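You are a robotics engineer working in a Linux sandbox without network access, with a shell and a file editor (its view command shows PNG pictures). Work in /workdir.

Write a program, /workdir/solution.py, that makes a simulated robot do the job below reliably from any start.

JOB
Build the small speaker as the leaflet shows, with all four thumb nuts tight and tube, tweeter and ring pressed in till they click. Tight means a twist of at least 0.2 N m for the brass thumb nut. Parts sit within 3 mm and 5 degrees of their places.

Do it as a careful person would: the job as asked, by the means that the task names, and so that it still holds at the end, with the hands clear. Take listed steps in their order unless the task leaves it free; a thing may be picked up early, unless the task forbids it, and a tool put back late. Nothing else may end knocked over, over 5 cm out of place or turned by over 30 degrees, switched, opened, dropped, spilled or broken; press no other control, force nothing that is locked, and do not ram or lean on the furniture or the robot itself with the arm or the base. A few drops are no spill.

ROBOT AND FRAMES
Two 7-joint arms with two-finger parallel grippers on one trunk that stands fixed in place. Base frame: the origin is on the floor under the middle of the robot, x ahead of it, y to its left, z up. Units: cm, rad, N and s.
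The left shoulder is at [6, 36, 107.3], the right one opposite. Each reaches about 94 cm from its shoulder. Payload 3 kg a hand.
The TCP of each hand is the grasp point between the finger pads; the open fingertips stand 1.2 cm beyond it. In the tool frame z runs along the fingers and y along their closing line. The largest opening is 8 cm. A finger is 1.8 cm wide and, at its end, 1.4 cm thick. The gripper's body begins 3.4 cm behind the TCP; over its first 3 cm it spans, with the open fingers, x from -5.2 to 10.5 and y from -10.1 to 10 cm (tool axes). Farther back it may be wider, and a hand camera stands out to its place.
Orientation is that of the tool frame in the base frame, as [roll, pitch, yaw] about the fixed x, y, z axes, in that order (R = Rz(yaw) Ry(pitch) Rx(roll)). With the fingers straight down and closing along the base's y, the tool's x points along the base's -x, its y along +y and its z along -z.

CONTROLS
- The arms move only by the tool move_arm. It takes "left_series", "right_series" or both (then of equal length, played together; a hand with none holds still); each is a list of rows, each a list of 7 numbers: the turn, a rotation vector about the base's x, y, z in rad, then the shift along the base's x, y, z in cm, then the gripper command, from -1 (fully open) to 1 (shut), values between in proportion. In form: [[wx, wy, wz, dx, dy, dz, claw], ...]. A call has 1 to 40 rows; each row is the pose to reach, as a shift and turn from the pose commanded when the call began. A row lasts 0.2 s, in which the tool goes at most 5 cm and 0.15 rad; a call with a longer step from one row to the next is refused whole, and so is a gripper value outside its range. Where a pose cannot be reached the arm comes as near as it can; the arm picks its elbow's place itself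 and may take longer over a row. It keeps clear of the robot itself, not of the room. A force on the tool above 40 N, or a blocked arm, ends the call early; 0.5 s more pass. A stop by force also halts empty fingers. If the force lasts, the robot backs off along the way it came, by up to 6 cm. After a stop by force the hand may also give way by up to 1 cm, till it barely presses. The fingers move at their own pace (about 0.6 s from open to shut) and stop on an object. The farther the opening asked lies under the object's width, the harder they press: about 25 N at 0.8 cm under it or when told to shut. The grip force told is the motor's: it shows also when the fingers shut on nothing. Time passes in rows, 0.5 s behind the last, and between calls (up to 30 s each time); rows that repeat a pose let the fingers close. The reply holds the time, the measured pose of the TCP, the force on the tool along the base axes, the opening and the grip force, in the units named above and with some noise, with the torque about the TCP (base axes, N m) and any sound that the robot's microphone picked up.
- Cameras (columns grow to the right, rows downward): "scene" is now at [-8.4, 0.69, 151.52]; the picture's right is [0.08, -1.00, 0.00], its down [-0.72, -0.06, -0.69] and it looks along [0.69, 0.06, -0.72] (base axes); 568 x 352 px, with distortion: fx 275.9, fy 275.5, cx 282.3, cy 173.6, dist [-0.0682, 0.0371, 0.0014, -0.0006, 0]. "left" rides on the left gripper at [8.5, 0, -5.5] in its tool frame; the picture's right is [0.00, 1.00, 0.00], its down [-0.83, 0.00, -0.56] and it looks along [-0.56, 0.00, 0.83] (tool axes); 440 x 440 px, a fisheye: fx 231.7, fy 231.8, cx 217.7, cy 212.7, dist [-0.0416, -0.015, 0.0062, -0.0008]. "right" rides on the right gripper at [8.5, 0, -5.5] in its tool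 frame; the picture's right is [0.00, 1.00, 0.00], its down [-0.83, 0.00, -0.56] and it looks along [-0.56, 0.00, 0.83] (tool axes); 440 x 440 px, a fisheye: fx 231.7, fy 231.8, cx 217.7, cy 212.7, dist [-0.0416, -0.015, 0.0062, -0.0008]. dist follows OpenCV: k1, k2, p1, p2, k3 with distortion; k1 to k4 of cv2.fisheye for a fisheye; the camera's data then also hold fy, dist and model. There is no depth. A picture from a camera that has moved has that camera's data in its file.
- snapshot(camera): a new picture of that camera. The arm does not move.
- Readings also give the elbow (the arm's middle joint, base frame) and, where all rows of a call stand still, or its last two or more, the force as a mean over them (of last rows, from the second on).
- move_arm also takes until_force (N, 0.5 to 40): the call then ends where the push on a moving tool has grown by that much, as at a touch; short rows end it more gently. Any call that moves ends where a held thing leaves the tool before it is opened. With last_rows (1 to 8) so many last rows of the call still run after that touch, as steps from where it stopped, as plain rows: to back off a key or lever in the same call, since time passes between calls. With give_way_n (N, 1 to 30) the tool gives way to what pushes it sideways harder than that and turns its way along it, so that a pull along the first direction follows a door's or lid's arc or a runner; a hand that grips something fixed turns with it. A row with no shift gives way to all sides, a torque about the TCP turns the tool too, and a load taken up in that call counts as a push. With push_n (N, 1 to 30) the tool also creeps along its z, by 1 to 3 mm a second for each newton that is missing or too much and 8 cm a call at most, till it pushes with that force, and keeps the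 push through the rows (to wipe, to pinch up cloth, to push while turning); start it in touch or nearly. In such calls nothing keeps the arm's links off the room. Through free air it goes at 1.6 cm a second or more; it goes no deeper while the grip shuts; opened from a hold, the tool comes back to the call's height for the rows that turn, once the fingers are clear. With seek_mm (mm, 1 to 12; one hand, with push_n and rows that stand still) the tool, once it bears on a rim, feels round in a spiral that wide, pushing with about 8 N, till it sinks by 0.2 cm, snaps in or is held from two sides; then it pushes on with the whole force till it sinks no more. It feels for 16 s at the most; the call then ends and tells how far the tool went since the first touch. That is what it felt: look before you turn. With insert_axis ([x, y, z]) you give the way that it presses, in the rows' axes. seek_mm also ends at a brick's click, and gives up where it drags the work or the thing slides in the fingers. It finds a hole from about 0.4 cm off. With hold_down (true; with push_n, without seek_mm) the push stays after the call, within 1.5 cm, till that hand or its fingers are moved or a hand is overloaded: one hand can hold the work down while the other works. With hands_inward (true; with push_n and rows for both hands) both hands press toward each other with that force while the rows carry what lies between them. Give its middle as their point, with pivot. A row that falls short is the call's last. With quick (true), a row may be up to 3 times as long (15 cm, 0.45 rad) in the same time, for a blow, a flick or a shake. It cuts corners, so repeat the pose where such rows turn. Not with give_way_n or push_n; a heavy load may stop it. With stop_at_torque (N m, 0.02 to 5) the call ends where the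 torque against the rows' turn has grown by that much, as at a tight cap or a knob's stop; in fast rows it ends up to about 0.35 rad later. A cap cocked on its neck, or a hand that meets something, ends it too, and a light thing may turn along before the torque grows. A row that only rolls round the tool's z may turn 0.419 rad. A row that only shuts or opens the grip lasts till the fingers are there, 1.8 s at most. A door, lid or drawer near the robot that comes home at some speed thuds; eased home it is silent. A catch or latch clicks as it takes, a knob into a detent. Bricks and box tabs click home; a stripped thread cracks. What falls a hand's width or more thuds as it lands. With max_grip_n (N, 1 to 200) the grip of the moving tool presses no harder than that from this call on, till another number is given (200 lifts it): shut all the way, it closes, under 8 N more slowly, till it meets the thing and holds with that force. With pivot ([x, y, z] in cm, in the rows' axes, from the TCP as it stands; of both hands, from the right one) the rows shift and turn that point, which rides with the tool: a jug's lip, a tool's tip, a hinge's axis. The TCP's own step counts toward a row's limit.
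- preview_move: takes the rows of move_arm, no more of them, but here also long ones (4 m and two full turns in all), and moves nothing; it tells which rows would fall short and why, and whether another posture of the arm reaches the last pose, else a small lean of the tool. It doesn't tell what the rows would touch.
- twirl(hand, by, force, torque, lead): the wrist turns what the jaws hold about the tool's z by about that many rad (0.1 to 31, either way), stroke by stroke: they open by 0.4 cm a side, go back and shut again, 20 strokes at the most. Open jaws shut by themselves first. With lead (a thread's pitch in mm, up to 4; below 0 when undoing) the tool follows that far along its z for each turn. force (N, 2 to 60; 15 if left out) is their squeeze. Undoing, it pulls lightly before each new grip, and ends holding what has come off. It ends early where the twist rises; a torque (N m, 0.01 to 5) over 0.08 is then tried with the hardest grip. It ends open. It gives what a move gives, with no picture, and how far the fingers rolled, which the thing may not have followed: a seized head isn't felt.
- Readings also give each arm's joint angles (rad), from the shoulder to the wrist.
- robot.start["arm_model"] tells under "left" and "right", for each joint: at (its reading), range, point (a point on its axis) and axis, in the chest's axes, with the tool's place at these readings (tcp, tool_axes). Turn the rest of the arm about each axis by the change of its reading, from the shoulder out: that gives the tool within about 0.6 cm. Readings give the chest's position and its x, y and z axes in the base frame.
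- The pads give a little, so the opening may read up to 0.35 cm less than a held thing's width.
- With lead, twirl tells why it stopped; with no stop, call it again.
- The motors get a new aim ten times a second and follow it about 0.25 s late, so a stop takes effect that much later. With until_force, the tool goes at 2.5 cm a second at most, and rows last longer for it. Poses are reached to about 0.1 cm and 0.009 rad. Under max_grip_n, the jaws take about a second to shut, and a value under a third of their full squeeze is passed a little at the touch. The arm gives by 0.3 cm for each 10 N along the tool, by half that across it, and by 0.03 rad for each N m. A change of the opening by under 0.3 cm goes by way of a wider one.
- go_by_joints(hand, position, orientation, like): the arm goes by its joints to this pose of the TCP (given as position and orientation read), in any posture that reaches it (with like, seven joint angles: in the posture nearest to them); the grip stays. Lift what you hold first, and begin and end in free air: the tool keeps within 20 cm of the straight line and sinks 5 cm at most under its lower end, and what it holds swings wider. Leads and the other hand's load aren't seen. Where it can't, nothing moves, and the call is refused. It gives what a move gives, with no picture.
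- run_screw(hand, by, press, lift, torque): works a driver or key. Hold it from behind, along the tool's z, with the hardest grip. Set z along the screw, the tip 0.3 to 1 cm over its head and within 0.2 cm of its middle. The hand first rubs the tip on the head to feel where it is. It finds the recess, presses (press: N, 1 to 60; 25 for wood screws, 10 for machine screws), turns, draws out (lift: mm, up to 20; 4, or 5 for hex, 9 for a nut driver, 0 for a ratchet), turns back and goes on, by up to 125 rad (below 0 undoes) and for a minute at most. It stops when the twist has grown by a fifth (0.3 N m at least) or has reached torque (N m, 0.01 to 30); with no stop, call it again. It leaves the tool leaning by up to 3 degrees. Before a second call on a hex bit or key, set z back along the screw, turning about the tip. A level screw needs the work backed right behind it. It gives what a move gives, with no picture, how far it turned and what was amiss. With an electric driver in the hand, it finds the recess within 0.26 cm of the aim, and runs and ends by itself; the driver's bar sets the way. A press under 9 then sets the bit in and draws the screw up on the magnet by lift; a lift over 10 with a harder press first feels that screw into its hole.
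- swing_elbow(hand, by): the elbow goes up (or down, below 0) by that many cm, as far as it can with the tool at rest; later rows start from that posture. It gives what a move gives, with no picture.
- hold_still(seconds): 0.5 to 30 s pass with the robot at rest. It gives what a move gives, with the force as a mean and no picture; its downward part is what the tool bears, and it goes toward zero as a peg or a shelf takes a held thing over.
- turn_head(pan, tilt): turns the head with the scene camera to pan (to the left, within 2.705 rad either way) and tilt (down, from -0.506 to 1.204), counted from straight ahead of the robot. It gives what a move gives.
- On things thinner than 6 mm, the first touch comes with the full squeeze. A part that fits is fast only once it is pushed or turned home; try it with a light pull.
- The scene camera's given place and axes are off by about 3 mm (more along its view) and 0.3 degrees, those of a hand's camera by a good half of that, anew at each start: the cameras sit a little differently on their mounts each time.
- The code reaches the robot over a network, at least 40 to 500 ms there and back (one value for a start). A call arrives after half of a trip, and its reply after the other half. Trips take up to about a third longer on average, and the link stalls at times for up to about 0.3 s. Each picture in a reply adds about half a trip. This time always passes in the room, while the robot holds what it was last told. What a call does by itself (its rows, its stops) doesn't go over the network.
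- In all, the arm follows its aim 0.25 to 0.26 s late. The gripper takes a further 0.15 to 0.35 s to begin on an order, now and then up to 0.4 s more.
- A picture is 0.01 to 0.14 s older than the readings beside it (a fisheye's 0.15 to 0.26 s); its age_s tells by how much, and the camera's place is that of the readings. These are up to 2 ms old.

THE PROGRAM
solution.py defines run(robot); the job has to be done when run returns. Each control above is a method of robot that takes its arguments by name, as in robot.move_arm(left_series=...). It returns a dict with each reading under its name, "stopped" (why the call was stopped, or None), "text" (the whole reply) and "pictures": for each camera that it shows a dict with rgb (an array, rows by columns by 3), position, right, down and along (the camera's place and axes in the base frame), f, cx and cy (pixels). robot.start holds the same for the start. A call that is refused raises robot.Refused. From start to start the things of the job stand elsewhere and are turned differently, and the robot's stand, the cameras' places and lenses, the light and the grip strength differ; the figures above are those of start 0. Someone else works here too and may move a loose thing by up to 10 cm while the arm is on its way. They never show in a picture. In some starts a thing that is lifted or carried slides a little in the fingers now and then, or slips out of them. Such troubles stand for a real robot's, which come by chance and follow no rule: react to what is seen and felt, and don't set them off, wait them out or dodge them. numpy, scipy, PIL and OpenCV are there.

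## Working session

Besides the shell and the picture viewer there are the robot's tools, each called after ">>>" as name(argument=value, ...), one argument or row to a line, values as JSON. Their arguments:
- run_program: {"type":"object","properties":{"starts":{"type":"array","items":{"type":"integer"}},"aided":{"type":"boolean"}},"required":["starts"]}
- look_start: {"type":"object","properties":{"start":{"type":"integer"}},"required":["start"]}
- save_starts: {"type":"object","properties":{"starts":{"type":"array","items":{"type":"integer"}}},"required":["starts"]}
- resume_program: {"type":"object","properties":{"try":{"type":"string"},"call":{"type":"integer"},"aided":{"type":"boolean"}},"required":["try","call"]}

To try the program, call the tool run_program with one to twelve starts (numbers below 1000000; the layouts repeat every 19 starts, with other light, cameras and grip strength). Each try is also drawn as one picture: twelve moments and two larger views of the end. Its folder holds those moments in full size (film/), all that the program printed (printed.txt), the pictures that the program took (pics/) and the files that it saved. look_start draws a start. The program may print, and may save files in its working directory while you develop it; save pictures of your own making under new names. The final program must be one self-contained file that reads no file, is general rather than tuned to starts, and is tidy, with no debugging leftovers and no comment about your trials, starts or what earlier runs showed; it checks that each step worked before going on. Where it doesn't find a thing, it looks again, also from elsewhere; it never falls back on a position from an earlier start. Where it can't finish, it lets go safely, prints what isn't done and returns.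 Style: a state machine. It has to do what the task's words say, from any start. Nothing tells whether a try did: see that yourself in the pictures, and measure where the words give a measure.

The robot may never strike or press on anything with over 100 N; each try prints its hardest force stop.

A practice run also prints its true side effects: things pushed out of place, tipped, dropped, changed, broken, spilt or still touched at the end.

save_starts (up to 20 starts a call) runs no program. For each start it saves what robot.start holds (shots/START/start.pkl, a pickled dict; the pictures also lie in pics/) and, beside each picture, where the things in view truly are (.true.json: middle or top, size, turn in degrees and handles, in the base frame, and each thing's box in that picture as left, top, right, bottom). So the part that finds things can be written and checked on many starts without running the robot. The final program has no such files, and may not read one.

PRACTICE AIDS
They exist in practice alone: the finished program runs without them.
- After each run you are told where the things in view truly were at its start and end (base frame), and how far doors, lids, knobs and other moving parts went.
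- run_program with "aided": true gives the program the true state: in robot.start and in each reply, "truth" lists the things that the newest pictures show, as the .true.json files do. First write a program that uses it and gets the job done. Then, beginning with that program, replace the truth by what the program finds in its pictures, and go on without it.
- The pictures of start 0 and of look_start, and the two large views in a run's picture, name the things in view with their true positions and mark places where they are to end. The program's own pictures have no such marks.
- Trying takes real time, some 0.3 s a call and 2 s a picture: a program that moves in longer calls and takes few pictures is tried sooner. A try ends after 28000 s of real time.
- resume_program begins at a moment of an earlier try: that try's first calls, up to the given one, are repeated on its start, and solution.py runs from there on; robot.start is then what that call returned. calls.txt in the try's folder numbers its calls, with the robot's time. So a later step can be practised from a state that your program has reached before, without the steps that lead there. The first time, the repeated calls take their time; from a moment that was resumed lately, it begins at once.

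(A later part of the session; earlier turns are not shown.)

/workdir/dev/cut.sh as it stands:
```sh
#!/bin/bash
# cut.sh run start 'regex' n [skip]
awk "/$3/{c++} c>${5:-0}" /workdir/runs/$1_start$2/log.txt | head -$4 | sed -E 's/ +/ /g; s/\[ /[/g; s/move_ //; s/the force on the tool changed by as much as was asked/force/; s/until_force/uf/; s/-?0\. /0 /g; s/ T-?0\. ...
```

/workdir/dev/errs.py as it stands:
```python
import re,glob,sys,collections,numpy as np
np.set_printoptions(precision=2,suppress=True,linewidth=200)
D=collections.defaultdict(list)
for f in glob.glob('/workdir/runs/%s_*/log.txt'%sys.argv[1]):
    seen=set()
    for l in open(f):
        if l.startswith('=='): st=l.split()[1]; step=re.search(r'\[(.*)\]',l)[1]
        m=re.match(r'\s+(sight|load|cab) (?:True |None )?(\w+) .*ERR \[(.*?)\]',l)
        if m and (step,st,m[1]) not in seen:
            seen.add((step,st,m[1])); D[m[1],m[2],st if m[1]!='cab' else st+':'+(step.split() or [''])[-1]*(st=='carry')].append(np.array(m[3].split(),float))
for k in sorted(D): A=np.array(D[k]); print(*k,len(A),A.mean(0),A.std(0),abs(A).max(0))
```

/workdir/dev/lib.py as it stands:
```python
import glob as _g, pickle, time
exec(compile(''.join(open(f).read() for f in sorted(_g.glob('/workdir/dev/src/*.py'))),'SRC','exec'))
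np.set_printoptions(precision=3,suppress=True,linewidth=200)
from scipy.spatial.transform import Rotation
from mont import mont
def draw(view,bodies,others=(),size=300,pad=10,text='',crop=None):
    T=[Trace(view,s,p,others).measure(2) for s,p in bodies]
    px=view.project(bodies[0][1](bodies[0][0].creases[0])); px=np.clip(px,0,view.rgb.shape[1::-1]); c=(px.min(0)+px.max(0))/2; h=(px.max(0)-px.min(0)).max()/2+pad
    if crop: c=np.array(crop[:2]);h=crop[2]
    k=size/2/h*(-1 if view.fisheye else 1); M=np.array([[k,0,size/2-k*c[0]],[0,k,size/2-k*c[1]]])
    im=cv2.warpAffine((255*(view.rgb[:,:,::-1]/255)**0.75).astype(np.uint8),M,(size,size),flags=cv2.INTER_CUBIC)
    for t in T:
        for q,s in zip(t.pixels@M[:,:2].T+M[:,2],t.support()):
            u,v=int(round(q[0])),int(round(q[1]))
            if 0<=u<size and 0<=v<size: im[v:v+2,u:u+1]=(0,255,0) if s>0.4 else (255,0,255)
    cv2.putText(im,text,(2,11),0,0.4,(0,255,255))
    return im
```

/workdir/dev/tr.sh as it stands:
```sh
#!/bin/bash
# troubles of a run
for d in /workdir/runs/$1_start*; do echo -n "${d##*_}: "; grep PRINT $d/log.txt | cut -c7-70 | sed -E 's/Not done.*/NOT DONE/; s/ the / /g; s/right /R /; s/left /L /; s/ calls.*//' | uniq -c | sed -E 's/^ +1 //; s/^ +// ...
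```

```bash
cd /workdir; cat dev/src/60_arms.py dev/src/75_plans.py
```

```text
# ---------------------------------------------------------------- the arms

REACH = 71.2  # cm from the shoulder to the wrist, a little short of the stretched arm
GIVE = 0.05  # cm that the tool gives along its axis for each N
ROLL = 2.45  # rad that the last joint is asked to turn to either side


class Trouble(Exception):
    """A step did not go as it should."""


def tool_pose(p, yaw=0.0, lean=(0, 0, 0)):
    """Fingers down, turned by yaw, then leaned by a level rotation vector."""
    return Pose(p, turn(lean) @ turn(UP * yaw) @ DOWN)


class Arm:
    """One arm with its gripper and its camera."""

    def __init__(self, robot, readings, side):
        self.robot = robot
        self.readings = readings
        self.side = side
        self.sign = 1 if side == "left" else -1
        self.shoulder = np.array([6.0, 36.0 * self.sign, 107.3])
        self.camera = Camera()
        self.opening = 8.0
        self.load = None
        self.held = None
        self.held_gap = 0.0
        self.rest = tool_pose([42, 40 * self.sign, 108])
        self.aim = self.pose
        self.doubt = 0.5

    @property
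    def pose(self):
        roll, pitch, yaw = self.readings[self.side + "_orientation"]
        return Pose(self.readings[self.side + "_position"], turn(UP * yaw) @ turn(EY * pitch) @ turn(EX * roll))

    @property
    def gap(self):
        return self.readings[self.side + "_finger_gap"]

    @property
    def force(self):
        return np.array(self.readings[self.side + "_force"], float)

    @property
    def twist(self):
        """The torque against a clockwise turn, as seen from above."""
        return self.readings[self.side + "_ft_torque"][2]

    def call(self, control, **arguments):
        reply = getattr(self.robot, control)(**arguments)
        self.readings.update((key, value) for key, value in reply.items() if key != "pictures")
        sounds = str(reply.get("heard", ""))
        self.readings["clicks"] += sounds.count("snap") - sounds.count("pop")
        if control == "move_arm":
            self.follow_aim(np.array(arguments[self.side + "_series"])[:, :6], reply["stopped"], arguments)
        if self.load and (self.gap < self.held_gap - 0.7 or "left the tool" in str(reply.get("stopped"))):
            part, self.load = self.load, None
            part.last_seen = self.pose.p
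            raise Trouble(f"the {part.kind.name} slipped out of the fingers")
        return reply

    def follow_aim(self, rows, stopped, options):
        """Keep track of the commanded pose: rows count from it, and the measured pose scatters about it."""
        pose = self.pose
        steps = np.vstack(np.linspace(np.vstack([0 * rows[0], rows[:-1]]), rows, 16)) if stopped else rows[-1:]
        aim = min((self.aim.turned(step[:3]).shifted(step[3:]) for step in steps), key=pose.distance_to)
        if "push_n" in options:
            aim = aim.shifted(aim.axis * (aim.local(pose.p)[2] + GIVE * max(0, -self.force @ aim.axis)))
        if "seek_mm" in options or "now the measured" in str(stopped) or pose.distance_to(aim) > 0.7:
            aim, self.doubt = pose, 0.5
        elif rows.any() and not stopped and norm(self.force) < 2.5:
            aim, self.doubt = aim.toward(pose, self.doubt), max(0.12, self.doubt / (1 + self.doubt))
        self.aim = aim

    def lean_and_yaw(self, pose):
        """The tool's lean, and its yaw as the wrist has to turn for it."""
        lean = swing(-UP, pose.axis)
        middle = -0.95 * self.sign
        return lean, middle + wrap(Pose(R=turn(-lean) @ pose.R @ DOWN).yaw - middle)

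    def wrist(self, pose):
        """The place of the wrist's joint, which lies beside the tool's axis, toward the shoulder."""
        back = pose.p - 20.7 * pose.axis
        return back + 8.8 * unit((self.shoulder - back) @ (np.eye(3) - np.outer(pose.axis, pose.axis)))

    def spare_reach(self, pose):
        return REACH - np.linalg.norm(self.wrist(pose) - self.shoulder, axis=-1)

    def bearing(self, point):
        return math.atan2(point[1] - self.shoulder[1], point[0] - self.shoulder[0])

    def outward(self, point):
        """The axis of the lean that brings the wrist nearer to the shoulder."""
        return np.cross(unit(flat(point - self.shoulder)), UP)

    def middle_yaw(self, point):
        """The tool's yaw at this point when the last joint stands in the middle of its range."""
        return self.bearing(point) - self.sign * math.pi / 4

    def reaches(self, pose):
        lean, yaw = self.lean_and_yaw(pose)
        return self.spare_reach(pose) > 0 and abs(yaw - self.middle_yaw(pose.p)) < ROLL + 0.2 - 0.7 * norm(lean)

    def within_reach(self, pose):
        while self.spare_reach(pose) < 1 and norm(flat(self.shoulder - pose.p)) > 30:
            pose = pose.shifted(unit(flat(self.shoulder - pose.p)))
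        return pose

    def way(self, start, goals, pace=4.0):
        """Poses from the start through the goals, one for each row."""
        poses = []
        for a, b in zip([start, *goals], goals):
            (lean_a, yaw_a), (lean_b, yaw_b) = self.lean_and_yaw(a), self.lean_and_yaw(b)
            angle = norm(lean_b - lean_a) + abs(yaw_b - yaw_a)
            count = max(1, math.ceil(max(norm(b.p - a.p) / pace, angle / min(0.14, pace / 8)) - 0.01))
            poses += [tool_pose(a.p + (b.p - a.p) * s, yaw_a + (yaw_b - yaw_a) * s, lean_a + (lean_b - lean_a) * s)
                      for s in np.arange(1, count + 1) / count]
        return poses

    def row(self, rotation=(0, 0, 0), shift=(0, 0, 0)):
        return [float(value) for value in (*rotation, *shift, 1 - self.opening / 4)]

    def rows(self, poses):
        """As many of the poses as one call takes."""
        start = self.aim
        near = itertools.takewhile(lambda pose: start.angle_to(pose) < 2.9, poses[:40])
        return [self.row(turn_of(pose.R @ start.R.T), pose.p - start.p) for pose in near]

    def play(self, rows, **options):
        return self.call("move_arm", **{self.side + "_series": rows}, **options)

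    def move(self, *goals, pace=4.0, rest=0, **options):
        """Go through the goals; gives why the move was stopped, or None."""
        poses = self.way(self.aim, goals, pace)
        poses += poses[-1:] * rest
        while True:
            rows = self.rows(poses)
            stopped = self.play(rows, **options)["stopped"]
            if not stopped and "push_n" not in options and self.pose.distance_to(poses[len(rows) - 1]) > 1:
                raise Trouble("the arm fell short of its goal")
            poses = self.way(self.aim, poses[len(rows):], pace)
            if stopped or not poses:
                return stopped

    def feel(self, goal, pace=0.5, force=4):
        """Go toward the goal till something is touched."""
        return self.move(goal, pace=pace, until_force=force)

    def roll_rows(self, angle, step=0.4, shift=(0, 0, 0)):
        """Rows that turn the upright tool by this angle, clockwise as seen from above."""
        count = math.ceil(abs(angle) / step)
        return [self.row(-UP * angle * (k + 1) / count, shift) for k in range(count)]

    def grip(self, opening, **options):
        self.opening = min(8.0, max(0.0, opening))
        self.play([self.row()], **options)

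    def look(self):
        return View(self.call("snapshot", camera=self.side)["pictures"][self.side], self.camera, self.gap)


# ---------------------------------------------------------------- planning

def lattice(blocks):
    points = []
    for _, _, x, y, z0, z1, a, b in blocks:
        runs = [np.linspace(c - h, c + h, math.ceil(h * 1.8) + 1) for c, h in ((x, a), (y, b))]
        points += itertools.product(*runs, (z0, z1))
    return np.array(points)


HAND_BODY = lattice(hand_blocks(0)[8:])
SHUT_FINGERS = lattice(hand_blocks(0.01)[:8])
PINCH = Pose(UP * 0.8)  # where the fingertips hold a part, in the tool frame
ELBOW_ROOM = Solid(rod(WHITE, 5.5, 0, 2))  # kept free about a part that is to be taken next
SLIDE_COST, MOVE_COST, SNATCH_COST = 1.0, 3.0, 22.0  # of sliding the cabinet, moving a part, and a rough grasp


def fingers(opening):
    return SHUT_FINGERS + np.sign(SHUT_FINGERS) * EY * opening / 2


def clearance(arm, pose, terrain, opening, margin=0.0, shifts=0.0):
    """How far the hand could sink from this pose, or from each shift of it, before it comes too near the terrain."""
    return np.minimum.reduce([terrain.room(pose(fingers(opening)) + shifts, 0.25 + margin),
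                              terrain.room(pose(HAND_BODY) + shifts, 0.5 + margin) - 0.2,
                              terrain.room(arm.wrist(pose)[None] + shifts, 4) - 6.5])


def route(arm, goal, terrain):
    """Waypoints to above the goal that keep the hand and its load clear of everything."""
    line = [arm.pose, *arm.way(arm.pose, [goal], 3.5)]
    points = np.vstack([HAND_BODY, fingers(arm.gap), fingers(arm.opening)])
    if arm.load:
        points = np.vstack([points, arm.held(arm.load.kind.solid.creases[0])])
    lowest = terrain.mat.p[2] + (0 if arm.load else 6)
    need = [max(lowest, pose.p[2] + max(0, 1.6 - terrain.room(pose(points), 2.5))) for pose in line]
    heights = np.minimum(np.maximum.accumulate(need), np.maximum.accumulate(need[::-1])[::-1])
    return [pose.at_height(heights[max(0, k - 1):k + 2].max()) for k, pose in enumerate(line)] + [goal.at_height(need[-1])]


def vantage(arm, target, yaws, terrain, offset):
    """A pose with one of these yaws that has the target in clear view, at about this offset in the tool frame."""
    for (rise, lean), yaw in itertools.product(sorted(
            itertools.product((0, 3, 6, 10, 15), (0, 0.2, 0.4, 0.6, 0.8, -0.3)), key=lambda o: o[0] + 12 * abs(o[1])), yaws):
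        pose = tool_pose([0, 0, 0], yaw, arm.outward(target) * lean)
        pose = pose.shifted(target - pose(offset) + UP * rise)
        sight = np.linspace(pose(CAMERA_MOUNT.p), target, 24)[:-4]
        if arm.reaches(pose) and clearance(arm, pose, terrain, 8, 1.5) > 1.5 and terrain.room(sight, 0.75) > 0:
            return pose
    return arm.within_reach(tool_pose(target + UP * 20, arm.bearing(target)))


def seat(arm, kind, place, held):
    """The tool's pose that puts a part, held so, at this place."""
    wish = arm.middle_yaw(place.p) + ROLL if kind.solid is NUT else place.yaw
    spin = wish - arm.lean_and_yaw(place @ held.inverse())[1]
    if not kind.round:
        spin -= wrap(spin, kind.period)
    return place @ standing([0, 0, 0], spin) @ held.inverse()


def strain(arm, pose):
    """The cost of working at this pose: it grows as the arm comes to full stretch."""
    spare = arm.spare_reach(pose)
    return np.where(spare > 0, 2 * np.clip(1 - spare / 1.5, 0, 1) ** 2, np.inf)


class Grasp:
    """A way to take a part. A direct one allows fitting it; after any other it is set down for the taker.

    Before it can be used, its blockers have to be moved and the cabinet slid by its shift."""

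    def __init__(self, arm, part, pose, part_pose, width, square, cost, slack=0.45):
        self.arm = self.taker = arm
        self.part = part
        self.pose = pose
        self.approach = pose.shifted(2.5 * (UP - pose.axis))
        self.held = pose.inverse() @ part_pose
        self.width = width
        self.slack = slack
        self.opening = min(8.0, width + (1.1 if part.kind.solid is BAFFLE else 1.8))
        self.square = square
        self.cost = cost
        self.direct = False
        self.blockers = []
        self.shift = np.zeros(3)

    @property
    def ready(self):
        return not self.blockers and not self.shift.any()

    def like(self, other):
        return self.arm is other.arm and self.pose.angle_to(other.pose) < 0.25 and norm(self.pose.p - other.pose.p) < 2

    def clear_of(self, terrain, margin=0.0, shifts=0.0):
        least = -0.2 if self.part.kind.solid is GASKET else 0.05
        return np.all([clearance(self.arm, self.pose.toward(self.approach, share), terrain, self.opening, margin, shifts)
                       > least for share in ((0,) if self.pose.axis[2] < -0.99 else (0, 0.4, 1))], axis=0)


class Stands:
    """The shifts by which the cabinet can be slid, the first being none, with their costs and the parts in their way."""

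    def __init__(self, bench, arms, handles):
        shifts = np.array([(0, 0, 0), *itertools.product(np.arange(-8, 5.1, 0.5), np.arange(-12, 12.1, 0.5), [0])])
        ways = np.linspace(0.25, 1, 4)[:, None, None] * shifts[:, None, None]
        aground = [part for part in bench.parts if part.pose and not bench.carries(part)]
        movable = [part for part in aground if part.kind.solid not in (BAFFLE, GASKET)]
        fixed = Terrain(bench.mat, [(part.kind.solid, part.pose) for part in aground if part not in movable])
        rim = bench.cabinet(CABINET.creases[0][CABINET.creases[0][:, 2] < 0.01] + ways)
        free = (abs(fixed.height(rim, 0.25) - bench.mat.p[2]) < 0.3).all((1, 2))
        free &= np.any([arm.spare_reach((bench.cabinet @ grip).shifted(shifts @ bench.cabinet.R.T)) > 0.2
                        for arm, grip, _ in handles], axis=0) & (np.linalg.norm(shifts, axis=1) > 0.9)
        free[0] = True
        self.shifts = shifts[free] @ bench.cabinet.R.T
        self.costs = 0.03 * abs(shifts[free, 1]) + 0.04 * shifts[free, 0]
        for k, step in enumerate([step for step in bench.steps if not step.done][1:6]):
            place = bench.cabinet @ step.place @ step.kind.grip
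            source = (bench.part_for(step).pose or place).p
            arm = min(arms, key=lambda arm: norm(source - arm.shoulder))
            self.costs += 0.3 * 0.8 ** k * np.minimum(strain(arm, place.shifted(self.shifts)), 1)
        self.costs += SLIDE_COST - self.costs.min()
        self.costs[0] = 0
        self.blocked = {}
        for part in movable:
            points = part.kind.solid.creases[0]
            points = bench.cabinet.local(part.pose(points[::len(points) // 80 + 1]))
            self.blocked[part] = (abs(points - ways[free])[..., :2] < CABINET.high[:2] + 0.3).all(3).any((1, 2))
            self.blocked[part][0] = False

    def costs_with(self, prices):
        """The costs, with those of moving the parts in the way; some parts have their own prices."""
        return self.costs + sum(np.where(blocked, prices.get(part, MOVE_COST), 0) for part, blocked in self.blocked.items())


class Planner:
    """Chooses grasps, free spots and the cabinet's stand from what is known of the bench."""

    def __init__(self, bench, arms):
        self.bench = bench
        self.arms = arms

    def handles(self):
        """(arm, grip in the cabinet's frame, opening) for each hold by which the cabinet can be slid now."""
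        bench = self.bench
        holds = [(standing([-5.65, 0, RIM], QUARTER) @ Pose(R=DOWN), 3.3)]
        if bench.closed:
            solid = BAFFLE if bench.loose("tube") else WOOFER
            holds = [(step.place @ step.kind.grip, step.kind.width + 1.1) for step in bench.steps if step.kind.solid is solid]
        holds = [(arm, grip @ standing([0, 0, 0], spin), opening)
                 for arm, (grip, opening), spin in itertools.product(self.arms, holds, (0, math.pi))]
        return [(arm, grip, opening) for arm, grip, opening in holds if arm.reaches(bench.cabinet @ grip)]

    def candidates(self, arm, part, ground):
        """The grasps of the part that the arm reaches, at the cost of their own awkwardness."""
        kind, base = part.kind, part.pose
        if kind.round:
            base = tool_pose(base.p, math.atan2(base.axis[1], base.axis[0]), swing(UP, base.axis + 1e-4 * EX)) @ Pose(R=DOWN)
        for number, (width, height, spins) in enumerate(kind.holds):
            pinch = base @ kind.grip.at_height(height) @ PINCH
            skews = (0, 0.08, -0.08, 0.16, -0.16) if len(spins) == 2 else (0,)
            for spin, pitch, skew in itertools.product(spins, np.radians(np.arange(-180, 180, 7.5)), skews):
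                pose = pinch @ Pose(R=spin @ turn(EY * pitch) @ turn(EX * skew)) @ PINCH.inverse()
                if pose.axis[2] > -0.6 or not arm.reaches(pose):
                    continue
                square = not (number or pitch or skew)
                lift = 0 if square or kind.solid is GASKET else np.clip(0.12 - ground.room(pose(fingers(width + 1)), 0.5), 0, 0.6)
                lean, yaw = arm.lean_and_yaw(pose)
                cost = (MOVE_COST * (not square) + norm(lean) ** 2 + pitch ** 2 + 3 * max(0, pitch - 0.45, -pitch - 0.8)
                        + 12 * abs(skew) + 2 * lift + 0.3 * number + 0.08 * abs(yaw - arm.bearing(pose.p))
                        + 0.3 * max(0, 1 - arm.spare_reach(pose)) + 0.004 * abs(pose.p[1] - arm.shoulder[1]))
                yield Grasp(arm, part, pose.shifted(UP * lift), base, width, square, cost)

    def snatches(self, arm, part, ground):
        """As a last resort, grasps from above across the whole part, which may turn between the fingers."""
        solid = part.kind.solid
        for spin, lean in itertools.product(ANY_SPIN, (0, 0.15, 0.3, 0.5)):
            pose = Pose(part.pose(solid.middle), turn(arm.outward(part.pose.p) * lean) @ spin @ DOWN) @ PINCH.inverse()
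            across = pose.local(part.pose(solid.creases[0]))[:, 1]
            width = np.ptp(across)
            pose = pose @ Pose(EY * (across.min() + width / 2))
            pose = pose.shifted(UP * np.clip(0.12 - ground.room(pose(fingers(width + 1)), 0.5), 0, 0.6))
            if width < 7 and arm.reaches(pose):
                yield Grasp(arm, part, pose, part.pose, width, False, SNATCH_COST + lean, slack=width - 0.8)

    def grasp(self, part, step, favourite, refused, pinned):
        """The best grasp of the part, for this step or just to move it; None if there is none.

        It is by choice like the favourite and unlike the refused ones, and the pinned parts stay where they are."""
        bench, kind = self.bench, part.kind
        whole, bare, housing = bench.terrain(part), Terrain(bench.mat, []), bench.terrain(*bench.parts)
        near = {other: Terrain(bench.mat, [(other.kind.solid, other.pose)]) for other in bench.parts
                if other.pose and 0 < norm(other.pose.p - part.pose.p) < 13 + other.kind.solid.radius}
        stands = Stands(bench, self.arms, [] if bench.carries(part) else self.handles())
        before = stands.costs_with(dict.fromkeys([part, *pinned], np.inf))
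        onward = dict.fromkeys(self.arms, 0)
        if step:
            place = (bench.cabinet @ step.place @ kind.grip).shifted(stands.shifts)
            onward = {arm: (stands.costs_with({part: 0}) + strain(arm, place)).min() for arm in self.arms}
        shared = min(onward.values()) + 1 < max(onward.values()) and self.free_spots(kind, whole, *self.arms)
        grasps = [grasp for arm in self.arms for ways in (self.candidates, self.snatches) for grasp in ways(arm, part, bare)]
        for grasp in grasps:
            grasp.cost += 2 * sum(map(grasp.like, refused)) - 0.2 * bool(favourite and grasp.like(favourite))
        best, least = None, np.inf
        for grasp in sorted(grasps, key=lambda grasp: grasp.cost):
            if grasp.cost >= least:
                break
            if not grasp.clear_of(whole):
                grasp.opening = grasp.width + 0.85
            hand = grasp.held.local(np.vstack([HAND_BODY, fingers(grasp.opening), fingers(grasp.width + 0.3)]) + UP * 0.1)
            if not (grasp.clear_of(bare) and grasp.arm.reaches(grasp.approach)
                    and (grasp.square or not kind.solid.stuff_at(hand).any())):
                continue
            grasp.blockers = [other for other, terrain in near.items() if not grasp.clear_of(terrain)]
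            grasp.cost += sum(np.inf if other in pinned else MOVE_COST + 0.7 for other in grasp.blockers)
            grasp.cost += 0.25 * sum(not grasp.clear_of(whole, margin) for margin in (0.5, 1.5))
            if grasp.cost >= least:
                continue
            clear = grasp.clear_of(housing, 0.25, -stands.shifts[:, None])
            clear[0] = grasp.clear_of(housing)
            grasp.taker = min(self.arms, key=lambda arm: onward[arm] + (arm is not grasp.arm)) if shared else grasp.arm
            later = min(20, onward[grasp.taker] + (grasp.taker is not grasp.arm)) + MOVE_COST * grasp.square
            now = np.full(len(clear), np.inf)
            if step and grasp.square:
                now = strain(grasp.arm, seat(grasp.arm, kind, bench.cabinet @ step.place, grasp.held).shifted(stands.shifts))
            costs = np.where(clear, grasp.cost + before + np.minimum(now, later), np.inf)
            k = costs.argmin()
            if costs[k] < least:
                best, least = grasp, costs[k]
                grasp.cost, grasp.shift, grasp.direct = least, stands.shifts[k], now[k] < later
                grasp.blockers += [other for other, blocked in stands.blocked.items() if blocked[k]]
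        return best

    def drag_path(self, arm, part, place):
        """Poses of the tool that draw a pad, under the fingertips, as far toward the place as there is room; or None."""
        cabinet, terrain = self.bench.cabinet, self.bench.terrain(part)
        pad = standing(part.pose(PAD.middle) + UP * PAD.middle[2] / abs(part.pose.axis[2]), part.pose.yaw)
        spin = wrap(place.yaw - pad.yaw, math.pi)
        # A pad follows a turn only while it slides, so a turn comes with a detour toward the cabinet's middle.
        detour = unit(flat(cabinet.p - place.p)) * min(1.5, 15 * abs(spin)) * (abs(spin) > 0.04)
        way = [standing(place.p + by, pad.yaw + spin).at_height(pad.p[2]) for by in (detour, 0)]
        holds = sorted(itertools.product((0, -0.6, 0.6, -1.2, 1.2), (0, -0.7, 0.7, -1.3, 1.3), np.arange(-0.6, 0.61, 0.1)), key=norm)
        for share, margin, (x, y, yaw) in itertools.product((1, 0.5, 0.25), (0.25, 0), holds):
            start = tool_pose(pad([x, y, 1.2]), cabinet.yaw + yaw)
            path = [start] + [pad.toward(goal, share) @ pad.inverse() @ start for goal in way]
            if all(arm.reaches(pose) and clearance(arm, pose, terrain, arm.opening, margin) > -0.05
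                   for pose in [start, *arm.way(start, path[1:], 0.8)]):
                return path
        return None

    def free_spots(self, kind, terrain, arm, taker):
        """(cost, point) for the spots on the mat where the arm can leave such a part for the taker; cheapest first."""
        level = self.bench.mat.p[2]
        size = kind.solid.high[1]
        spots = terrain.grid(self.bench.mat.p, MAT.high[:2], 1.5).reshape(-1, 3)
        grips = Pose(spots + kind.grip.p, DOWN)
        spare = np.minimum(arm.spare_reach(grips), taker.spare_reach(grips))
        free = (terrain.height(spots, size + 1.5) < level + 0.1) & (terrain.height(spots, -3.25) > level - 0.1)
        crowding = (CABINET.high[:2] + (9, 17) - abs(self.bench.cabinet.local(spots)[:, :2])).min(1).clip(0)
        costs = (0.3 * sum(terrain.height(spots, -margin) < level - 0.1 for margin in (4.5, 6.5)) + 0.3 * (spare < 3)
                 + 0.25 * sum(terrain.height(spots, size + margin) > level + h for margin, h in ((3.5, 0.5), (6, 3)))
                 + 0.15 * crowding)
        return [(costs[k], spots[k]) for k in np.argsort(costs) if free[k] and spare[k] > 1]

    def set_down_pose(self, arm, taker, waiting):
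        """The tool's pose that stands the load, as upright as may be, out of the way of the waiting grasps."""
        bench, kind = self.bench, arm.load.kind
        terrain = Terrain(bench.mat, bench.bodies() + [(ELBOW_ROOM, Pose(grasp.part.pose.p)) for grasp in waiting]
                          + [(CABINET, bench.cabinet.shifted(grasp.shift)) for grasp in waiting])
        spots = sorted(((cost + 0.015 * norm(spot - arm.pose.p) + (norm(flat(spot - arm.pose.p)) < 4), spot)
                        for cost, spot in self.free_spots(kind, terrain, arm, taker)), key=lambda option: option[0])
        slant = swing(-UP, arm.held.axis)
        options = []
        for (cost, spot), spin, tilt in itertools.product(
                spots[:25] + spots[25::4], np.arange(0, 6.2, math.pi / 6), np.arange(0, norm(slant) + 0.01, 0.12)):
            R = turn(UP * spin) @ (turn(-unit(slant) * tilt) @ arm.held.R).T
            pose = resting(kind.solid, R @ arm.held.R, spot) @ arm.held.inverse()
            if pose.axis[2] < -0.65 and arm.reaches(pose):
                options.append((cost + 3 * tilt + 0.08 * abs(arm.lean_and_yaw(pose)[1] - arm.bearing(spot)), pose))
        outline = arm.held(kind.solid.creases[0])
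        return next((pose for margin in (1.25, 0.5) for _, pose in sorted(options, key=lambda option: option[0])
                     if terrain.room(pose(outline), margin + 0.5) > -0.1
                     and clearance(arm, pose, terrain, arm.gap + 1.5, margin) > -0.2 * (kind.solid is GASKET)
                     and terrain.room(pose(HAND_BODY), 0.5 + margin) > 0.6), None)
```

```bash
cd /workdir; dev/tr.sh 026; python dev/errs.py 026 2>&1 | tail -30
```

```text
start21: FORCED nut;R rear nut: nut slipped out of fingers;FORCED nut;L front nut: nut slipped out of fingers;The speaker is built.;t 1360; slides 15 setdowns 2 nudges 0 seeks 1 snap snap snap 
start22: L pad: pad is not where it was;FORCED nut;L front nut: nut slipped out of fingers;FORCED nut;L rear nut: nut slipped out of fingers;FORCED tube;tube: tube slipped out of fingers;FORCED tweeter;tweeter: tweeter slipped out of fingers;The speaker is built.;t 1357; slides 8 setdowns 6 nudges 0 seeks 2 thud snap snap snap 
start24: FORCED gasket;R gasket: gasket slipped out of fingers;2 L gasket: part does not go down into its place;L woofer: woofer slipped out of fingers;FORCED woofer;R woofer: woofer slipped out of fingers;FORCED nut;L front nut: nut slipped out of fingers;The speaker is built.;t 1546; slides 7 setdowns 6 nudges 0 seeks 7 snap the left tool went since the first touchsnap snap 
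start25: R pad: pad is not where it was;FORCED nut;R front nut: nut slipped out of fingers;FORCED nut;L front nut: nut slipped out of fingers;L rear nut: arm fell short of its goal;FORCED tweeter;tweeter: tweeter slipped out of fingers;The speaker is built.;t 1293; slides 7 setdowns 3 nudges 0 seeks 1 thud snap snap snap 
start26: R woofer: fingers missed their hold on cabinet;FORCED woofer;R woofer: woofer slipped out of fingers;R woofer: woofer is not where it was;The speaker is built.;t 1117; slides 8 setdowns 2 nudges 0 seeks 1 snap snap snap 
start28: FORCED board;board: board slipped out of fingers;10 board: board cannot be gripped as it lies;NOT DONE;t 250; slides 0 setdowns 0 nudges 0 seeks 0 
start29: FORCED pad;R pad: pad slipped out of fingers;FORCED gasket;R gasket: gasket slipped out of fingers;FORCED woofer;L woofer: woofer slipped out of fingers;FORCED nut;R front nut: nut slipped out of fingers;FORCED nut;R rear nut: nut slipped out of fingers;R rear nut: nut cannot be gripped as it lies;FORCED ring;ring: ring slipped out of fingers;11 ring: arm fell short of its goal;NOT DONE;t 1305; slides 7 setdowns 13 nudges 0 seeks 2 snap snap 
start31: FORCED board;board: board slipped out of fingers;board: arm fell short of its goal;board: fingers did not get around board;board: fingers did not shut on board as planned;NOT DONE;t 758; slides 2 setdowns 15 nudges 0 seeks 0 
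start32: FORCED woofer;R woofer: woofer slipped out of fingers;FORCED nut;R front nut: nut slipped out of fingers;FORCED tweeter;tweeter: tweeter slipped out of fingers;The speaker is built.;t 1312; slides 8 setdowns 4 nudges 0 seeks 4 snap thud snap snap 
start35: FORCED gasket;L gasket: gasket slipped out of fingers;L gasket: gasket is not where it was;FORCED woofer;L woofer: woofer slipped out of fingers;FORCED nut;R rear nut: nut slipped out of fingers;L rear nut: nut slipped out of fingers;FORCED nut;L rear nut: nut slipped out of fingers;FORCED ring;ring: ring slipped out of fingers;The speaker is built.;t 1248; slides 4 setdowns 3 nudges 0 seeks 1 thud snap snap snap 
start36: FORCED gasket;R gasket: gasket slipped out of fingers;FORCED nut;R rear nut: nut slipped out of fingers;FORCED nut;L rear nut: nut slipped out of fingers;FORCED tube;tube: tube slipped out of fingers;FORCED tweeter;tweeter: tweeter slipped out of fingers;tweeter: fingers did not get around tweeter;FORCED ring;ring: ring slipped out of fingers;The speaker is built.;t 1585; slides 7 setdowns 4 nudges 0 seeks 1 thud snap snap snap 
start39: 2 L woofer: woofer slipped out of fingers;R woofer: woofer slipped out of fingers;FORCED ring;ring: ring slipped out of fingers;The speaker is built.;t 1349; slides 5 setdowns 7 nudges 0 seeks 2 snap snap thud snap 
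cab cabinet survey: 12 [0.02 0.01 0.01] [0.03 0.03 0.04] [0.07 0.07 0.08]
load baffle carry 10 [-0.02 -0.    0.02] [0.04 0.04 0.04] [0.09 0.07 0.11]
load board carry 10 [0.07 0.01 0.01] [0.03 0.02 0.04] [0.1  0.05 0.09]
load board set_down 4 [ 0.02  0.01 -0.02] [0.01 0.05 0.07] [0.03 0.06 0.1 ]
load gasket carry 20 [0.04 0.03 0.  ] [0.03 0.05 0.06] [0.1  0.1  0.13]
load gasket set_down 1 [0.07 0.07 0.02] [0. 0. 0.] [0.07 0.07 0.02]
load nut carry 40 [ 0.01 -0.01 -0.  ] [0.06 0.05 0.08] [0.28 0.13 0.29]
load nut set_down 10 [ 0.01  0.02 -0.03] [0.07 0.07 0.07] [0.12 0.21 0.12]
load pad carry 20 [ 0.02  0.03 -0.01] [0.03 0.03 0.07] [0.07 0.08 0.15]
load pad set_down 2 [0.   0.04 0.01] [0.08 0.01 0.04] [0.09 0.05 0.05]
load ring carry 9 [ 0.08  0.03 -0.07] [0.05 0.03 0.06] [0.16 0.07 0.16]
load ring finish 1 [0.03 0.03 0.03] [0. 0. 0.] [0.03 0.03 0.03]
load ring set_down 2 [ 0.06 -0.08  0.02] [0.   0.   0.07] [0.06 0.08 0.09]
load tube carry 10 [ 0.06  0.02 -0.05] [0.05 0.02 0.05] [0.18 0.05 0.15]
load tube set_down 3 [ 0.09 -0.01  0.01] [0.08 0.02 0.08] [0.18 0.04 0.13]
load tweeter carry 10 [0.06 0.01 0.02] [0.05 0.03 0.06] [0.13 0.07 0.14]
load tweeter set_down 4 [0.03 0.   0.03] [0.07 0.07 0.06] [0.13 0.1  0.11]
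load woofer carry 20 [0.04 0.03 0.03] [0.03 0.04 0.06] [0.1  0.09 0.14]
load woofer set_down 10 [0.03 0.02 0.01] [0.07 0.03 0.08] [0.15 0.07 0.15]
sight baffle locate 10 [-0.   -0.    0.05] [0.05 0.03 0.03] [0.08 0.04 0.11]
sight board check 2 [-0.04 -0.01  0.04] [0.01 0.01 0.05] [0.06 0.01 0.09]
sight board locate 12 [-0.    0.02  0.01] [0.04 0.04 0.04] [0.06 0.07 0.11]
sight gasket locate 16 [-0.    0.03  0.07] [0.04 0.04 0.03] [0.09 0.1  0.14]
sight nut check 1 [ 0.1   0.13 -0.05] [0. 0. 0.] [0.1  0.13 0.05]
sight nut locate 40 [-0.01  0.02 -0.02] [0.05 0.04 0.05] [0.12 0.1  0.17]
sight pad locate 20 [-0.01  0.02  0.05] [0.04 0.04 0.04] [0.1  0.09 0.13]
sight ring locate 10 [-0.01  0.02  0.05] [0.04 0.02 0.05] [0.06 0.06 0.13]
sight tube locate 10 [-0.03  0.02  0.04] [0.05 0.04 0.04] [0.09 0.08 0.12]
sight tweeter locate 10 [0.04 0.   0.06] [0.06 0.03 0.06] [0.14 0.08 0.18]
sight woofer locate 24 [0.04 0.01 0.03] [0.05 0.03 0.04] [0.15 0.11 0.1 ]
```

```bash
cd /workdir; W=230 dev/cut.sh 026 29 'FORCED the ring|FORCED ring' 75; ls runs/026_start29 runs/026_start29/film | head -40
```

```text
PRINT FORCED ring
 603 t1220 r[16][0 0 1.2 17.3 36.95 11.39 1. ] -> [70.88 -13.91 88.56] F[-0.2 0.1 0.8] gap0.02/18 j7 0.79 
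PRINT ring: the ring slipped out of the fingers
== recover [ring] t1220 cpu82
 604 t1221 r[1][0 0 0 0 0 0 0.79] max_grip_n=200 -> [70.88 -13.91 88.56] F[-0.1 0 0.9] gap0.79/0 j7 0.79 
 605 t1222 r[3][0 0 0 0 0 3. 0.79] -> [70.94 -14.02 91.43] F[-0.6 0.5 0.1] gap0.79/0 j7 0.77 
== choose [ring] t1222 cpu82
== search [ring] t1222 cpu82
 606 t1224 r[7][0 0 -0.01 4.9 -0.8 8.57 -1. ] -> [75.87 -14.78 99.95] F[-0.5 0.1 0 ] gap7.99/0 j7 0.69 
 607 pic 128 right
 608 t1228 r[13][0 0 1.2 -2.37 5.14 0.04 -1. ] -> [73.64 -9.53 100.04] F[0.8 -0.9 0.3] gap7.99/0 j7 -0.36 
 609 pic 129 right
 cab True cabinet [71.35 -8.35 73.81] yaw1 tilt0.0 ERR [-0.05 -0.05 0.01] tilt 0 dyaw 0
 part ring [68.3 -30.7 73.35] yaw0 tilt26.3
== choose [ring] t1228 cpu83
 grasp right [68.29 -30.34 75.19] lean,yaw -0.07 -0.0 1.59 open 6.3 direct False cost 4.13 ring
== locate [ring] t1228 cpu84
 610 t1232 r[10][0 0 0.01 -4.21 -19.09 -16.44 -1. ] -> [69.42 -28.76 83.52] F[-0.3 -0.1 -0.4] gap7.99/0 j7 -0.48 
 611 t1233 r[5][0 0 0 -0.02 0.01 -2.03 -1. ] uf=4 -> [69.4 -28.68 81.51] F[-0.1 -0.7 -0.2] gap7.99/0 j7 -0.47 
 612 pic 130 right
 613 t1236 r[9][-0.06 0.02 0.55 -1.03 -1.48 -1.37 -1. ] -> [68.25 -30.15 80.17] F[-0.6 0.1 0.1] gap7.99/0 j7 -0.93 
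 614 pic 131 right
 sight True ring [68.27 -29.97 75.09] yaw0 tilt180.0 ERR [-0.03 0.03 0.05] tilt 180 dyaw -58
 grasp right [68.64 -30.39 75.42] lean,yaw 0.59 0.52 -0.85 open 6.3 direct False cost 15.11 ring
 615 t1242 r[26][-0.34 0.86 -2.31 1.53 -1.55 -0.37 -1. ] -> [69.84 -31.72 79.79] F[-0.4 0 -0.5] gap7.99/0 j7 0.80 
 616 t1243 r[1][0 0 0 0 0 -0.13 -1. ] uf=4 -> [69.84 -31.71 79.66] F[-0.8 0.2 -0.3] gap7.99/0 j7 0.80 
 617 pic 132 right
 sight True ring [68.27 -29.97 75.09] yaw0 tilt180.0 ERR [-0.03 0.03 0.05] tilt 180 dyaw -58
 grasp right [68.6 -30.43 75.42] lean,yaw 0.64 0.46 -0.95 open 6.3 direct False cost 14.66 ring
== pick [ring] t1243 cpu85
 618 t1245 r[2][0 0 -0.1 -0.6 0.43 -1.7 -0.57] -> [69.31 -31.2 77.98] F[-0.6 -0.1 -0.1] gap6.30/0 j7 0.85 
 619 t1246 r[6][0 0 0 -0.63 0.85 -2.56 -0.57] uf=4 -> [68.59 -30.32 75.3 ] F[-0.3 0.3 0.7] gap6.30/0 j7 0.84 
 620 t1248 r[1][0 0 0 0 0 0 1.] -> [68.59 -30.33 75.31] F[0.6 0 0.2] gap4.36/35 j7 0.84 
 621 t1249 r[3][0 0 0 -0.01 0.08 1.91 1. ] -> [68.6 -30.35 77.32] F[-0.2 0 0.3] gap4.36/36 j7 0.85 
== set_down [ring] t1249 cpu85
 622 pic 133 right
 load ring [68.36 -29.98 77.1 ] yaw103 tilt179.9 ERR [0.06 -0.08 -0.04] tilt 179 dyaw 45 held [0.15 0.02 0.47] [-0.71 0 0.71]
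 623 t1255 r[18][-0.56 -1.29 0.9 -13.3 -0.07 1.05 1. ] -> [55.4 -30.5 78.35] F[0.2 -0.1 -0.1] gap4.34/36 j7 0.05 
 624 t1256 r[7][0 0 0 -0.01 0.01 -2. 1. ] uf=3 -> [55.37 -30.36 78.04] F[0 -1. -0.4] gap4.34/35 j7 0.04 
PRINT ring: the arm fell short of its goal
== recover [ring] t1256 cpu86
 625 t1257 r[3][0 0 0 0 0 1.5 1. ] uf=7 -> [55.31 -30.41 79.48] F[-0.4 0.6 -1.1] gap4.34/35 j7 0.04 
 626 t1258 r[3][0 0 0 -0.03 -0.03 2.97 1. ] -> [55.28 -30.42 82.5 ] F[0.3 0 -0.3] gap4.34/35 j7 0.04 
== set_down [ring] t1258 cpu86
 627 pic 134 right
 load ring [55.32 -30.4 81.97] yaw127 tilt103.5 ERR [-0.07 -0.02 0.02] tilt 106 dyaw -4 held [0.25 0.01 0.48] [-0.71 0 0.71]
 628 t1261 r[4][0.02 -0.12 0 -0.01 4.51 -4.18 1. ] -> [55.49 -27.95 82.31] F[0.6 -0.6 -0.4] gap4.34/35 j7 0.03 
PRINT ring: the arm fell short of its goal
== recover [ring] t1261 cpu87
 629 t1262 r[3][0 0 0 0 0 1.5 1. ] uf=7 -> [55.38 -27.89 83.8 ] F[0.4 -0.2 0.2] gap4.34/35 j7 0.02 
 630 t1263 r[3][0 0 0 -0.05 0.03 2.99 1. ] -> [55.28 -27.87 86.75] F[0.4 -0.1 -0.1] gap4.34/35 j7 0.01 
== set_down [ring] t1263 cpu87
 631 pic 135 right
 load ring [55.36 -27.85 86.22] yaw121 tilt100.0 ERR [-0.01 -0.07 0.01] tilt 103 dyaw -18 held [0.24 0.01 0.48] [-0.71 0.01 0.71]
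 632 t1266 r[5][0.01 -0.06 0 -0.07 -5.51 -8.48 1. ] -> [55.34 -31. 84.85] F[-1.1 -0.3 0.3] gap4.34/36 j7 -0.04 
PRINT ring: the arm fell short of its goal
== recover [ring] t1266 cpu88
 633 t1267 r[3][0 0 0 0 0 1.5 1. ] uf=7 -> [55.25 -30.9 86.43] F[0 0 -0.8] gap4.34/35 j7 -0.04 
 634 t1268 r[4][0 0 0 -0.05 0.05 3.04 1. ] -> [55.19 -30.84 89.47] F[-0.8 0.5 -0.3] gap4.34/35 j7 -0.01 
== set_down [ring] t1268 cpu88
 635 pic 136 right
 load ring [55.29 -30.82 88.94] yaw116 tilt98.1 ERR [-0.08 -0.03 0.05] tilt 101 dyaw -26 held [0.23 0.01 0.49] [-0.71 0.01 0.71]
 636 t1271 r[6][0 -0.03 0 0.05 -4.02 -11.14 1. ] -> [55.31 -33.42 85.61] F[0 -0.4 0 ] gap4.34/36 j7 -0.13 
PRINT ring: the arm fell short of its goal
== recover [ring] t1271 cpu90
 637 t1272 r[3][0 0 0 0 0 1.5 1. ] uf=7 -> [55.29 -33.38 87.13] F[0.8 -1. 0.3] gap4.34/36 j7 -0.11 
 638 t1274 r[4][0 0 0 -0.01 0.02 3.01 1. ] -> [55.31 -33.36 90.09] F[0.2 0 -0.8] gap4.34/36 j7 -0.05 
== set_down [ring] t1274 cpu90
 639 pic 137 right
 load ring [55.44 -33.34 89.56] yaw115 tilt97.3 ERR [-0.04 -0.05 -0.02] tilt 100 dyaw -30 held [0.22 0 0.5 ] [-0.71 0.01 0.71]
 640 t1276 r[6][0.01 -0.02 -0.01 -0.04 4.48 -11.81 1. ] -> [55.49 -30.46 85.77] F[-0.8 -0.3 0.8] gap4.34/35 j7 -0.04 
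PRINT ring: the arm fell short of its goal
== recover [ring] t1276 cpu91
 641 t1278 r[3][0 0 0 0 0 1.5 1. ] uf=7 -> [55.34 -30.47 87.29] F[-0.3 0 0.1] gap4.34/35 j7 -0.03 
 642 t1279 r[4][0 0 0 -0.08 0 3.01 1. ] -> [55.25 -30.44 90.23] F[-0.2 1. 0.2] gap4.34/35 j7 -0.02 
runs/026_start29:
calls.txt
film
film.png
log.txt
pics
printed.txt
rec.pkl
solution.py

runs/026_start29/film:
00_0s.png
01_40s.png
02_97s.png
03_140s.png
04_201s.png
05_312s.png
06_436s.png
07_679s.png
08_803s.png
09_942s.png
10_1167s.png
11_1305s.png
```

```bash
cd /workdir; cat dev/wrap.py dev/rec.py dev/build.py
```

```text
# ================================================================ development wrapper (not in the final file)
import pickle as _pickle, time as _time, traceback as _tb, builtins as _bi, resource as _res
np.set_printoptions(precision=2, suppress=True, linewidth=200)
_LOG = [None]; _DROP = float(__import__("os").environ.get("DROP", 0))
def log(*a):
    _bi.print(*a, file=_LOG[0], flush=True)
def print(*a):
    log('PRINT', *a)
    if not hasattr(_bi, '_quiet') or str(a[0]).startswith(('The sp', 'Not done')): _bi.print(str(a[0])[:40] if hasattr(_bi, '_quiet') else a[0])
def _pr(p): return None if p is None else (p.p, p.R)
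def _ps(p): return '%s yaw%.0f tilt%.1f' % (p.p, math.degrees(p.yaw), math.degrees(p.tilt))
class _Proxy:
    def __init__(s, robot): s.r = robot; s.start = {k: v for k, v in robot.start.items() if k != 'truth'}; s.Refused = robot.Refused; s.n = 0; s.pic = 0; s.job = None; s.rec = open('rec.pkl', 'wb'); s.truth = []; s.state = ''
    def dump(s):
        j = s.job; b = j.bench
        return dict(state=s.state, mat=_pr(b.mat), cabinet=_pr(b.cabinet), done=[t.done for t in b.steps], parts=[(p.kind.name, _pr(p.pose)) for p in b.parts], part=b.parts.index(j.part) if j.part in b.parts else None,
                    arm=j.arm.side, arms={a.side: dict(seat=_pr(a.camera.seat), white=a.camera.white, gap=a.gap, pose=_pr(a.pose), held=_pr(a.held) if a.load else None) for a in j.arms})
    def __getattr__(s, name):
        def f(**k):
            a = s.job.arm
            d = ' '.join('%s[%d]%s' % (x[0], len(v), np.array(v[-1])) if 'series' in x else '%s=%s' % (x, v) for x, v in k.items())
            if _DROP and name == 'move_arm' and s.state == 'carry' and a.load and len(k) == 1:
                key, = k; rows = np.array(k[key]); part = a.load
                if 'rng' not in vars(s): s.rng = np.random.default_rng(int(abs(s.start['left_position'][0] * 1000 + s.start['pictures']['scene']['f'] * 1000))); s.seen = set(); s.first = s.rng.integers(0, 12)
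                if id(part) not in s.seen and norm(rows[-1, 3:5]) > 8:
                    s.seen.add(id(part))
                    if s.job.bench.steps.index(s.job.step) >= s.first - 3 and s.rng.random() < _DROP:
                        far = np.linalg.norm(rows[:, 3:5], axis=1); i = max(0, int(np.argmax(far >= s.rng.uniform(0, 1) * far[-1])) - 2)
                        rows[i:i + 3, 6] = 1 - min(8, a.gap + 1.2) / 4; rows = rows[:i + 3]; rows = np.vstack([rows] + [np.append(rows[-1, :6], 1)] * 6)[:40]
                        k = {key: rows.tolist()}; log('PRINT FORCED', part.kind.name)
            try: r = getattr(s.r, name)(**k)
            except s.Refused as e: log('   REFUSED', name, d, e); raise
            s.n += 1
            for side in s.job.arms:
                if side.side + '_series' in k: a = side
            T = r.pop('truth', None)
            if r.get('pictures'):
                s.pic += 1; s.truth = T or []
                c, p = next(iter(r['pictures'].items()))
                _pickle.dump(dict(n=s.n, pic=s.pic, cam=c, png=cv2.imencode('.png', np.asarray(p['rgb'], np.uint8))[1], picture={x: v for x, v in p.items() if x != 'rgb'}, truth=T, **s.dump()), s.rec); s.rec.flush()
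                log('   %d pic %d %s' % (s.n, s.pic, c))
            elif a.side + '_position' in r:
                g = lambda x: np.array(r[a.side + '_' + x])
                log('   %d t%.0f %s %s -> %s F%s T%.2f gap%.2f/%.0f j7 %.2f %s %s' % (s.n, r['t'], name[:5], d, g('position'), g('force'), g('ft_torque')[2], g('finger_gap'), g('gripper_force'), g('joint angles')[6], 'STOP ' + r['stopped'] if r['stopped'] else '', 'HEARD %s' % r['heard'] if 'heard' in r else ''),
                    '|'.join(l for l in r['text'].split('\n') if l and not l.startswith(('left', 'right', 't:', 'chest', 'head', 'truth', 'stopped', 'heard')))[:300])
            return r
        return f
def _true(px, name, point):
    n = 'crossover' if name == 'board' else name
    c = [t for t in px.truth if n in t['name'].split()]
    return min(c, key=lambda t: norm(point - t['centre'])) if c else None
def _cmp(px, name, solid, pose):
    m = pose(solid.middle); t = _true(px, name, m)
    return '%s %s' % (name, _ps(pose)) + (' ERR %s tilt %s dyaw %.0f' % (m - t['centre'], t['tilt'], wrap(math.degrees(pose.yaw) - t['yaw'] - 90, 180)) if t else '')
def run(robot):
    _LOG[0] = open('log.txt', 'w'); px = _Proxy(robot); job = px.job = Job(px); depth = [0]
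    def spy(name):
        inner = getattr(job, name)
        def f(*a, **k):
            if not depth[0]:
                px.state = name; log('== %s [%s] t%.0f cpu%.0f' % (name, job.step.title if job.step else '', job.readings['t'], _time.process_time()))
            depth[0] += 1
            try: r = inner(*a, **k)
            finally: depth[0] -= 1
            if name == 'sight_part': log('      sight', r, _cmp(px, job.part.kind.name, job.part.kind.solid, job.part.pose) if job.part.pose else '')
            if name == 'sight_load' and job.arm.load: log('      load', _cmp(px, job.arm.load.kind.name, job.arm.load.kind.solid, job.arm.pose @ job.arm.held), 'held', job.arm.held.p, job.arm.held.axis)
            if name in ('sight_cabinet', 'calibrate_camera'): log('      cab', r, _cmp(px, 'cabinet', CABINET, job.bench.cabinet))
            if name == 'plan_grasp' and r: log('      grasp', r.arm.side, r.pose.p, 'lean,yaw', *np.round(np.append(*r.arm.lean_and_yaw(r.pose))[[0, 1, 3]], 2), 'open %.1f direct %s cost %.2f' % (r.opening, r.direct, r.cost), job.part.kind.name, *([] if r.ready else ['SHIFT', r.shift, 'BLOCK', [b.kind.name for b in r.blockers]]))
            if name in ('survey', 'search'):
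                for p in job.bench.parts: log('      part', p.kind.name, p.pose and _ps(p.pose))

            return r
        setattr(job, name, f)
    for name in [n for n, v in vars(Job).items() if callable(v) and n not in ('run', '__init__', 'begin_step')]: spy(name)
    try: job.run()
    except Exception: print(_tb.format_exc()[-900:])
    print('t %.0f calls %d pics %d cpu %.0f mem %.0f' % (job.readings['t'], px.n, px.pic, _time.process_time(), _res.getrusage(0).ru_maxrss / 1e3))
"""Load what wrap.py recorded: R=records(folder); job,view=restore(R,pic)"""
from lib import *
def records(d):
    R={}
    with open(d+'/rec.pkl','rb') as f:
        while True:
            try: r=pickle.load(f); R[r['pic']]=r
            except Exception: return R
def P_(x): return None if x is None else Pose(*x)
class _Rob: start={s+k:[0,0,0] for s in ("left","right") for k in ("_position","_orientation")}
def restore(R,pic):
    r=R[pic]; j=Job(_Rob()); b=j.bench; b.mat=P_(r['mat']); b.cabinet=P_(r['cabinet'])
    for s,d in zip(b.steps,r['done']): s.done=d
    b.parts=[]
    for n,p in r['parts']: q=Part(KINDS[n]); q.pose=P_(p); b.parts.append(q)
    j.part=None if r['part'] is None else b.parts[r['part']]; j.step=next((s for s in b.steps if not s.done),None)
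    for a in j.arms:
        d=r['arms'][a.side]; a.camera.seat=P_(d['seat']); a.camera.white=d['white']; P=P_(d['pose']); Rm=P.R
        j.readings.update({a.side+'_position':P.p,a.side+'_orientation':[math.atan2(Rm[2,1],Rm[2,2]),-math.asin(Rm[2,0]),P.yaw],a.side+'_finger_gap':d['gap']})
        if d['held']: a.held=P_(d['held']); a.load=j.part
        if a.side==r['arm']: j.arm=a
    return j
def view(R,pic,j):
    r=R[pic]; p=dict(r['picture'],rgb=cv2.imdecode(r['png'],1))
    if r['cam']=='scene': return View(p,Camera())
    return View(p,[a for a in j.arms if a.side==r['cam']][0].camera,r['arms'][r['cam']]['gap'])
def truth(R,pic,name): return [t for t in R[pic]['truth'] or [] if name in t['name'].split()]
import re
def sightings(d,name,state='locate'):
    """pic lists of each sight_part of this kind"""
    out=[];last=[]
    for l in open(d+'/log.txt'):
        m=re.match(r'\s+\d+ pic (\d+)',l)
        if m: last.append(int(m[1]))
        if l.startswith('=='): st=l.split()[1]; last=[]
        if 'sight True '+name in l and st==state: out.append(last[:])
    return out
import glob,sys
s=''.join(open(f).read() for f in sorted(glob.glob('/workdir/dev/src/*.py')))
if 'dev' in sys.argv: s+=open('/workdir/dev/wrap.py').read()+'_bi._quiet=1\n'+('_DROP=%s\n'%sys.argv[2] if sys.argv[2:] else '')
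compile(s,'solution','exec'); open('/workdir/solution.py','w').write(s); print(len(s.split('\n')),'lines')
```

```bash
cd /workdir; sed -n '622,630p' runs/026_start29/calls.txt | cut -c1-400; tail -12 runs/026_start29/log.txt | cut -c1-250
```

```text
622 1249.5 s snapshot
623 1254.9 s move_arm
624 1256.2 s move_arm
625 1257.3 s move_arm
626 1258.5 s move_arm
627 1258.6 s snapshot
628 1261.0 s move_arm
629 1262.2 s move_arm
630 1263.3 s move_arm
== set_down [ring] t1300 cpu96
   659 pic 142 right
      load ring [ 55.51 -30.56  90.  ] yaw114 tilt97.1 ERR [-0.06  0.03  0.02] tilt 100 dyaw -31 held [0.21 0.01 0.52] [-0.71  0.02  0.71]
   660 t1302 move_ r[6][  0.    -0.01  -0.    -0.12  -4.39 -12.21   1.  ] -> [ 55.25 -33.28  86.05] F[-0.4  0.8 -0.5] T0.01 gap4.36/35 j7 -0.12   
PRINT ring: the arm fell short of its goal
== finish [ring] t1302 cpu97
   661 pic 143 right
      load ring [ 55.4  -33.25  85.51] yaw114 tilt97.1 ERR [0.03 0.03 0.03] tilt 100 dyaw -31 held [0.21 0.01 0.52] [-0.71  0.02  0.71]
   662 t1305 move_ r[5][ 0.01 -0.01 -0.   -0.02  4.38 -7.73  1.  ] -> [ 55.34 -31.59  85.97] F[ 0.   0.4 -0.3] T0.00 gap4.36/35 j7 -0.04   
PRINT ring: the arm fell short of its goal
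PRINT Not done: ring
PRINT t 1305 calls 662 pics 143 cpu 98 mem 238
```

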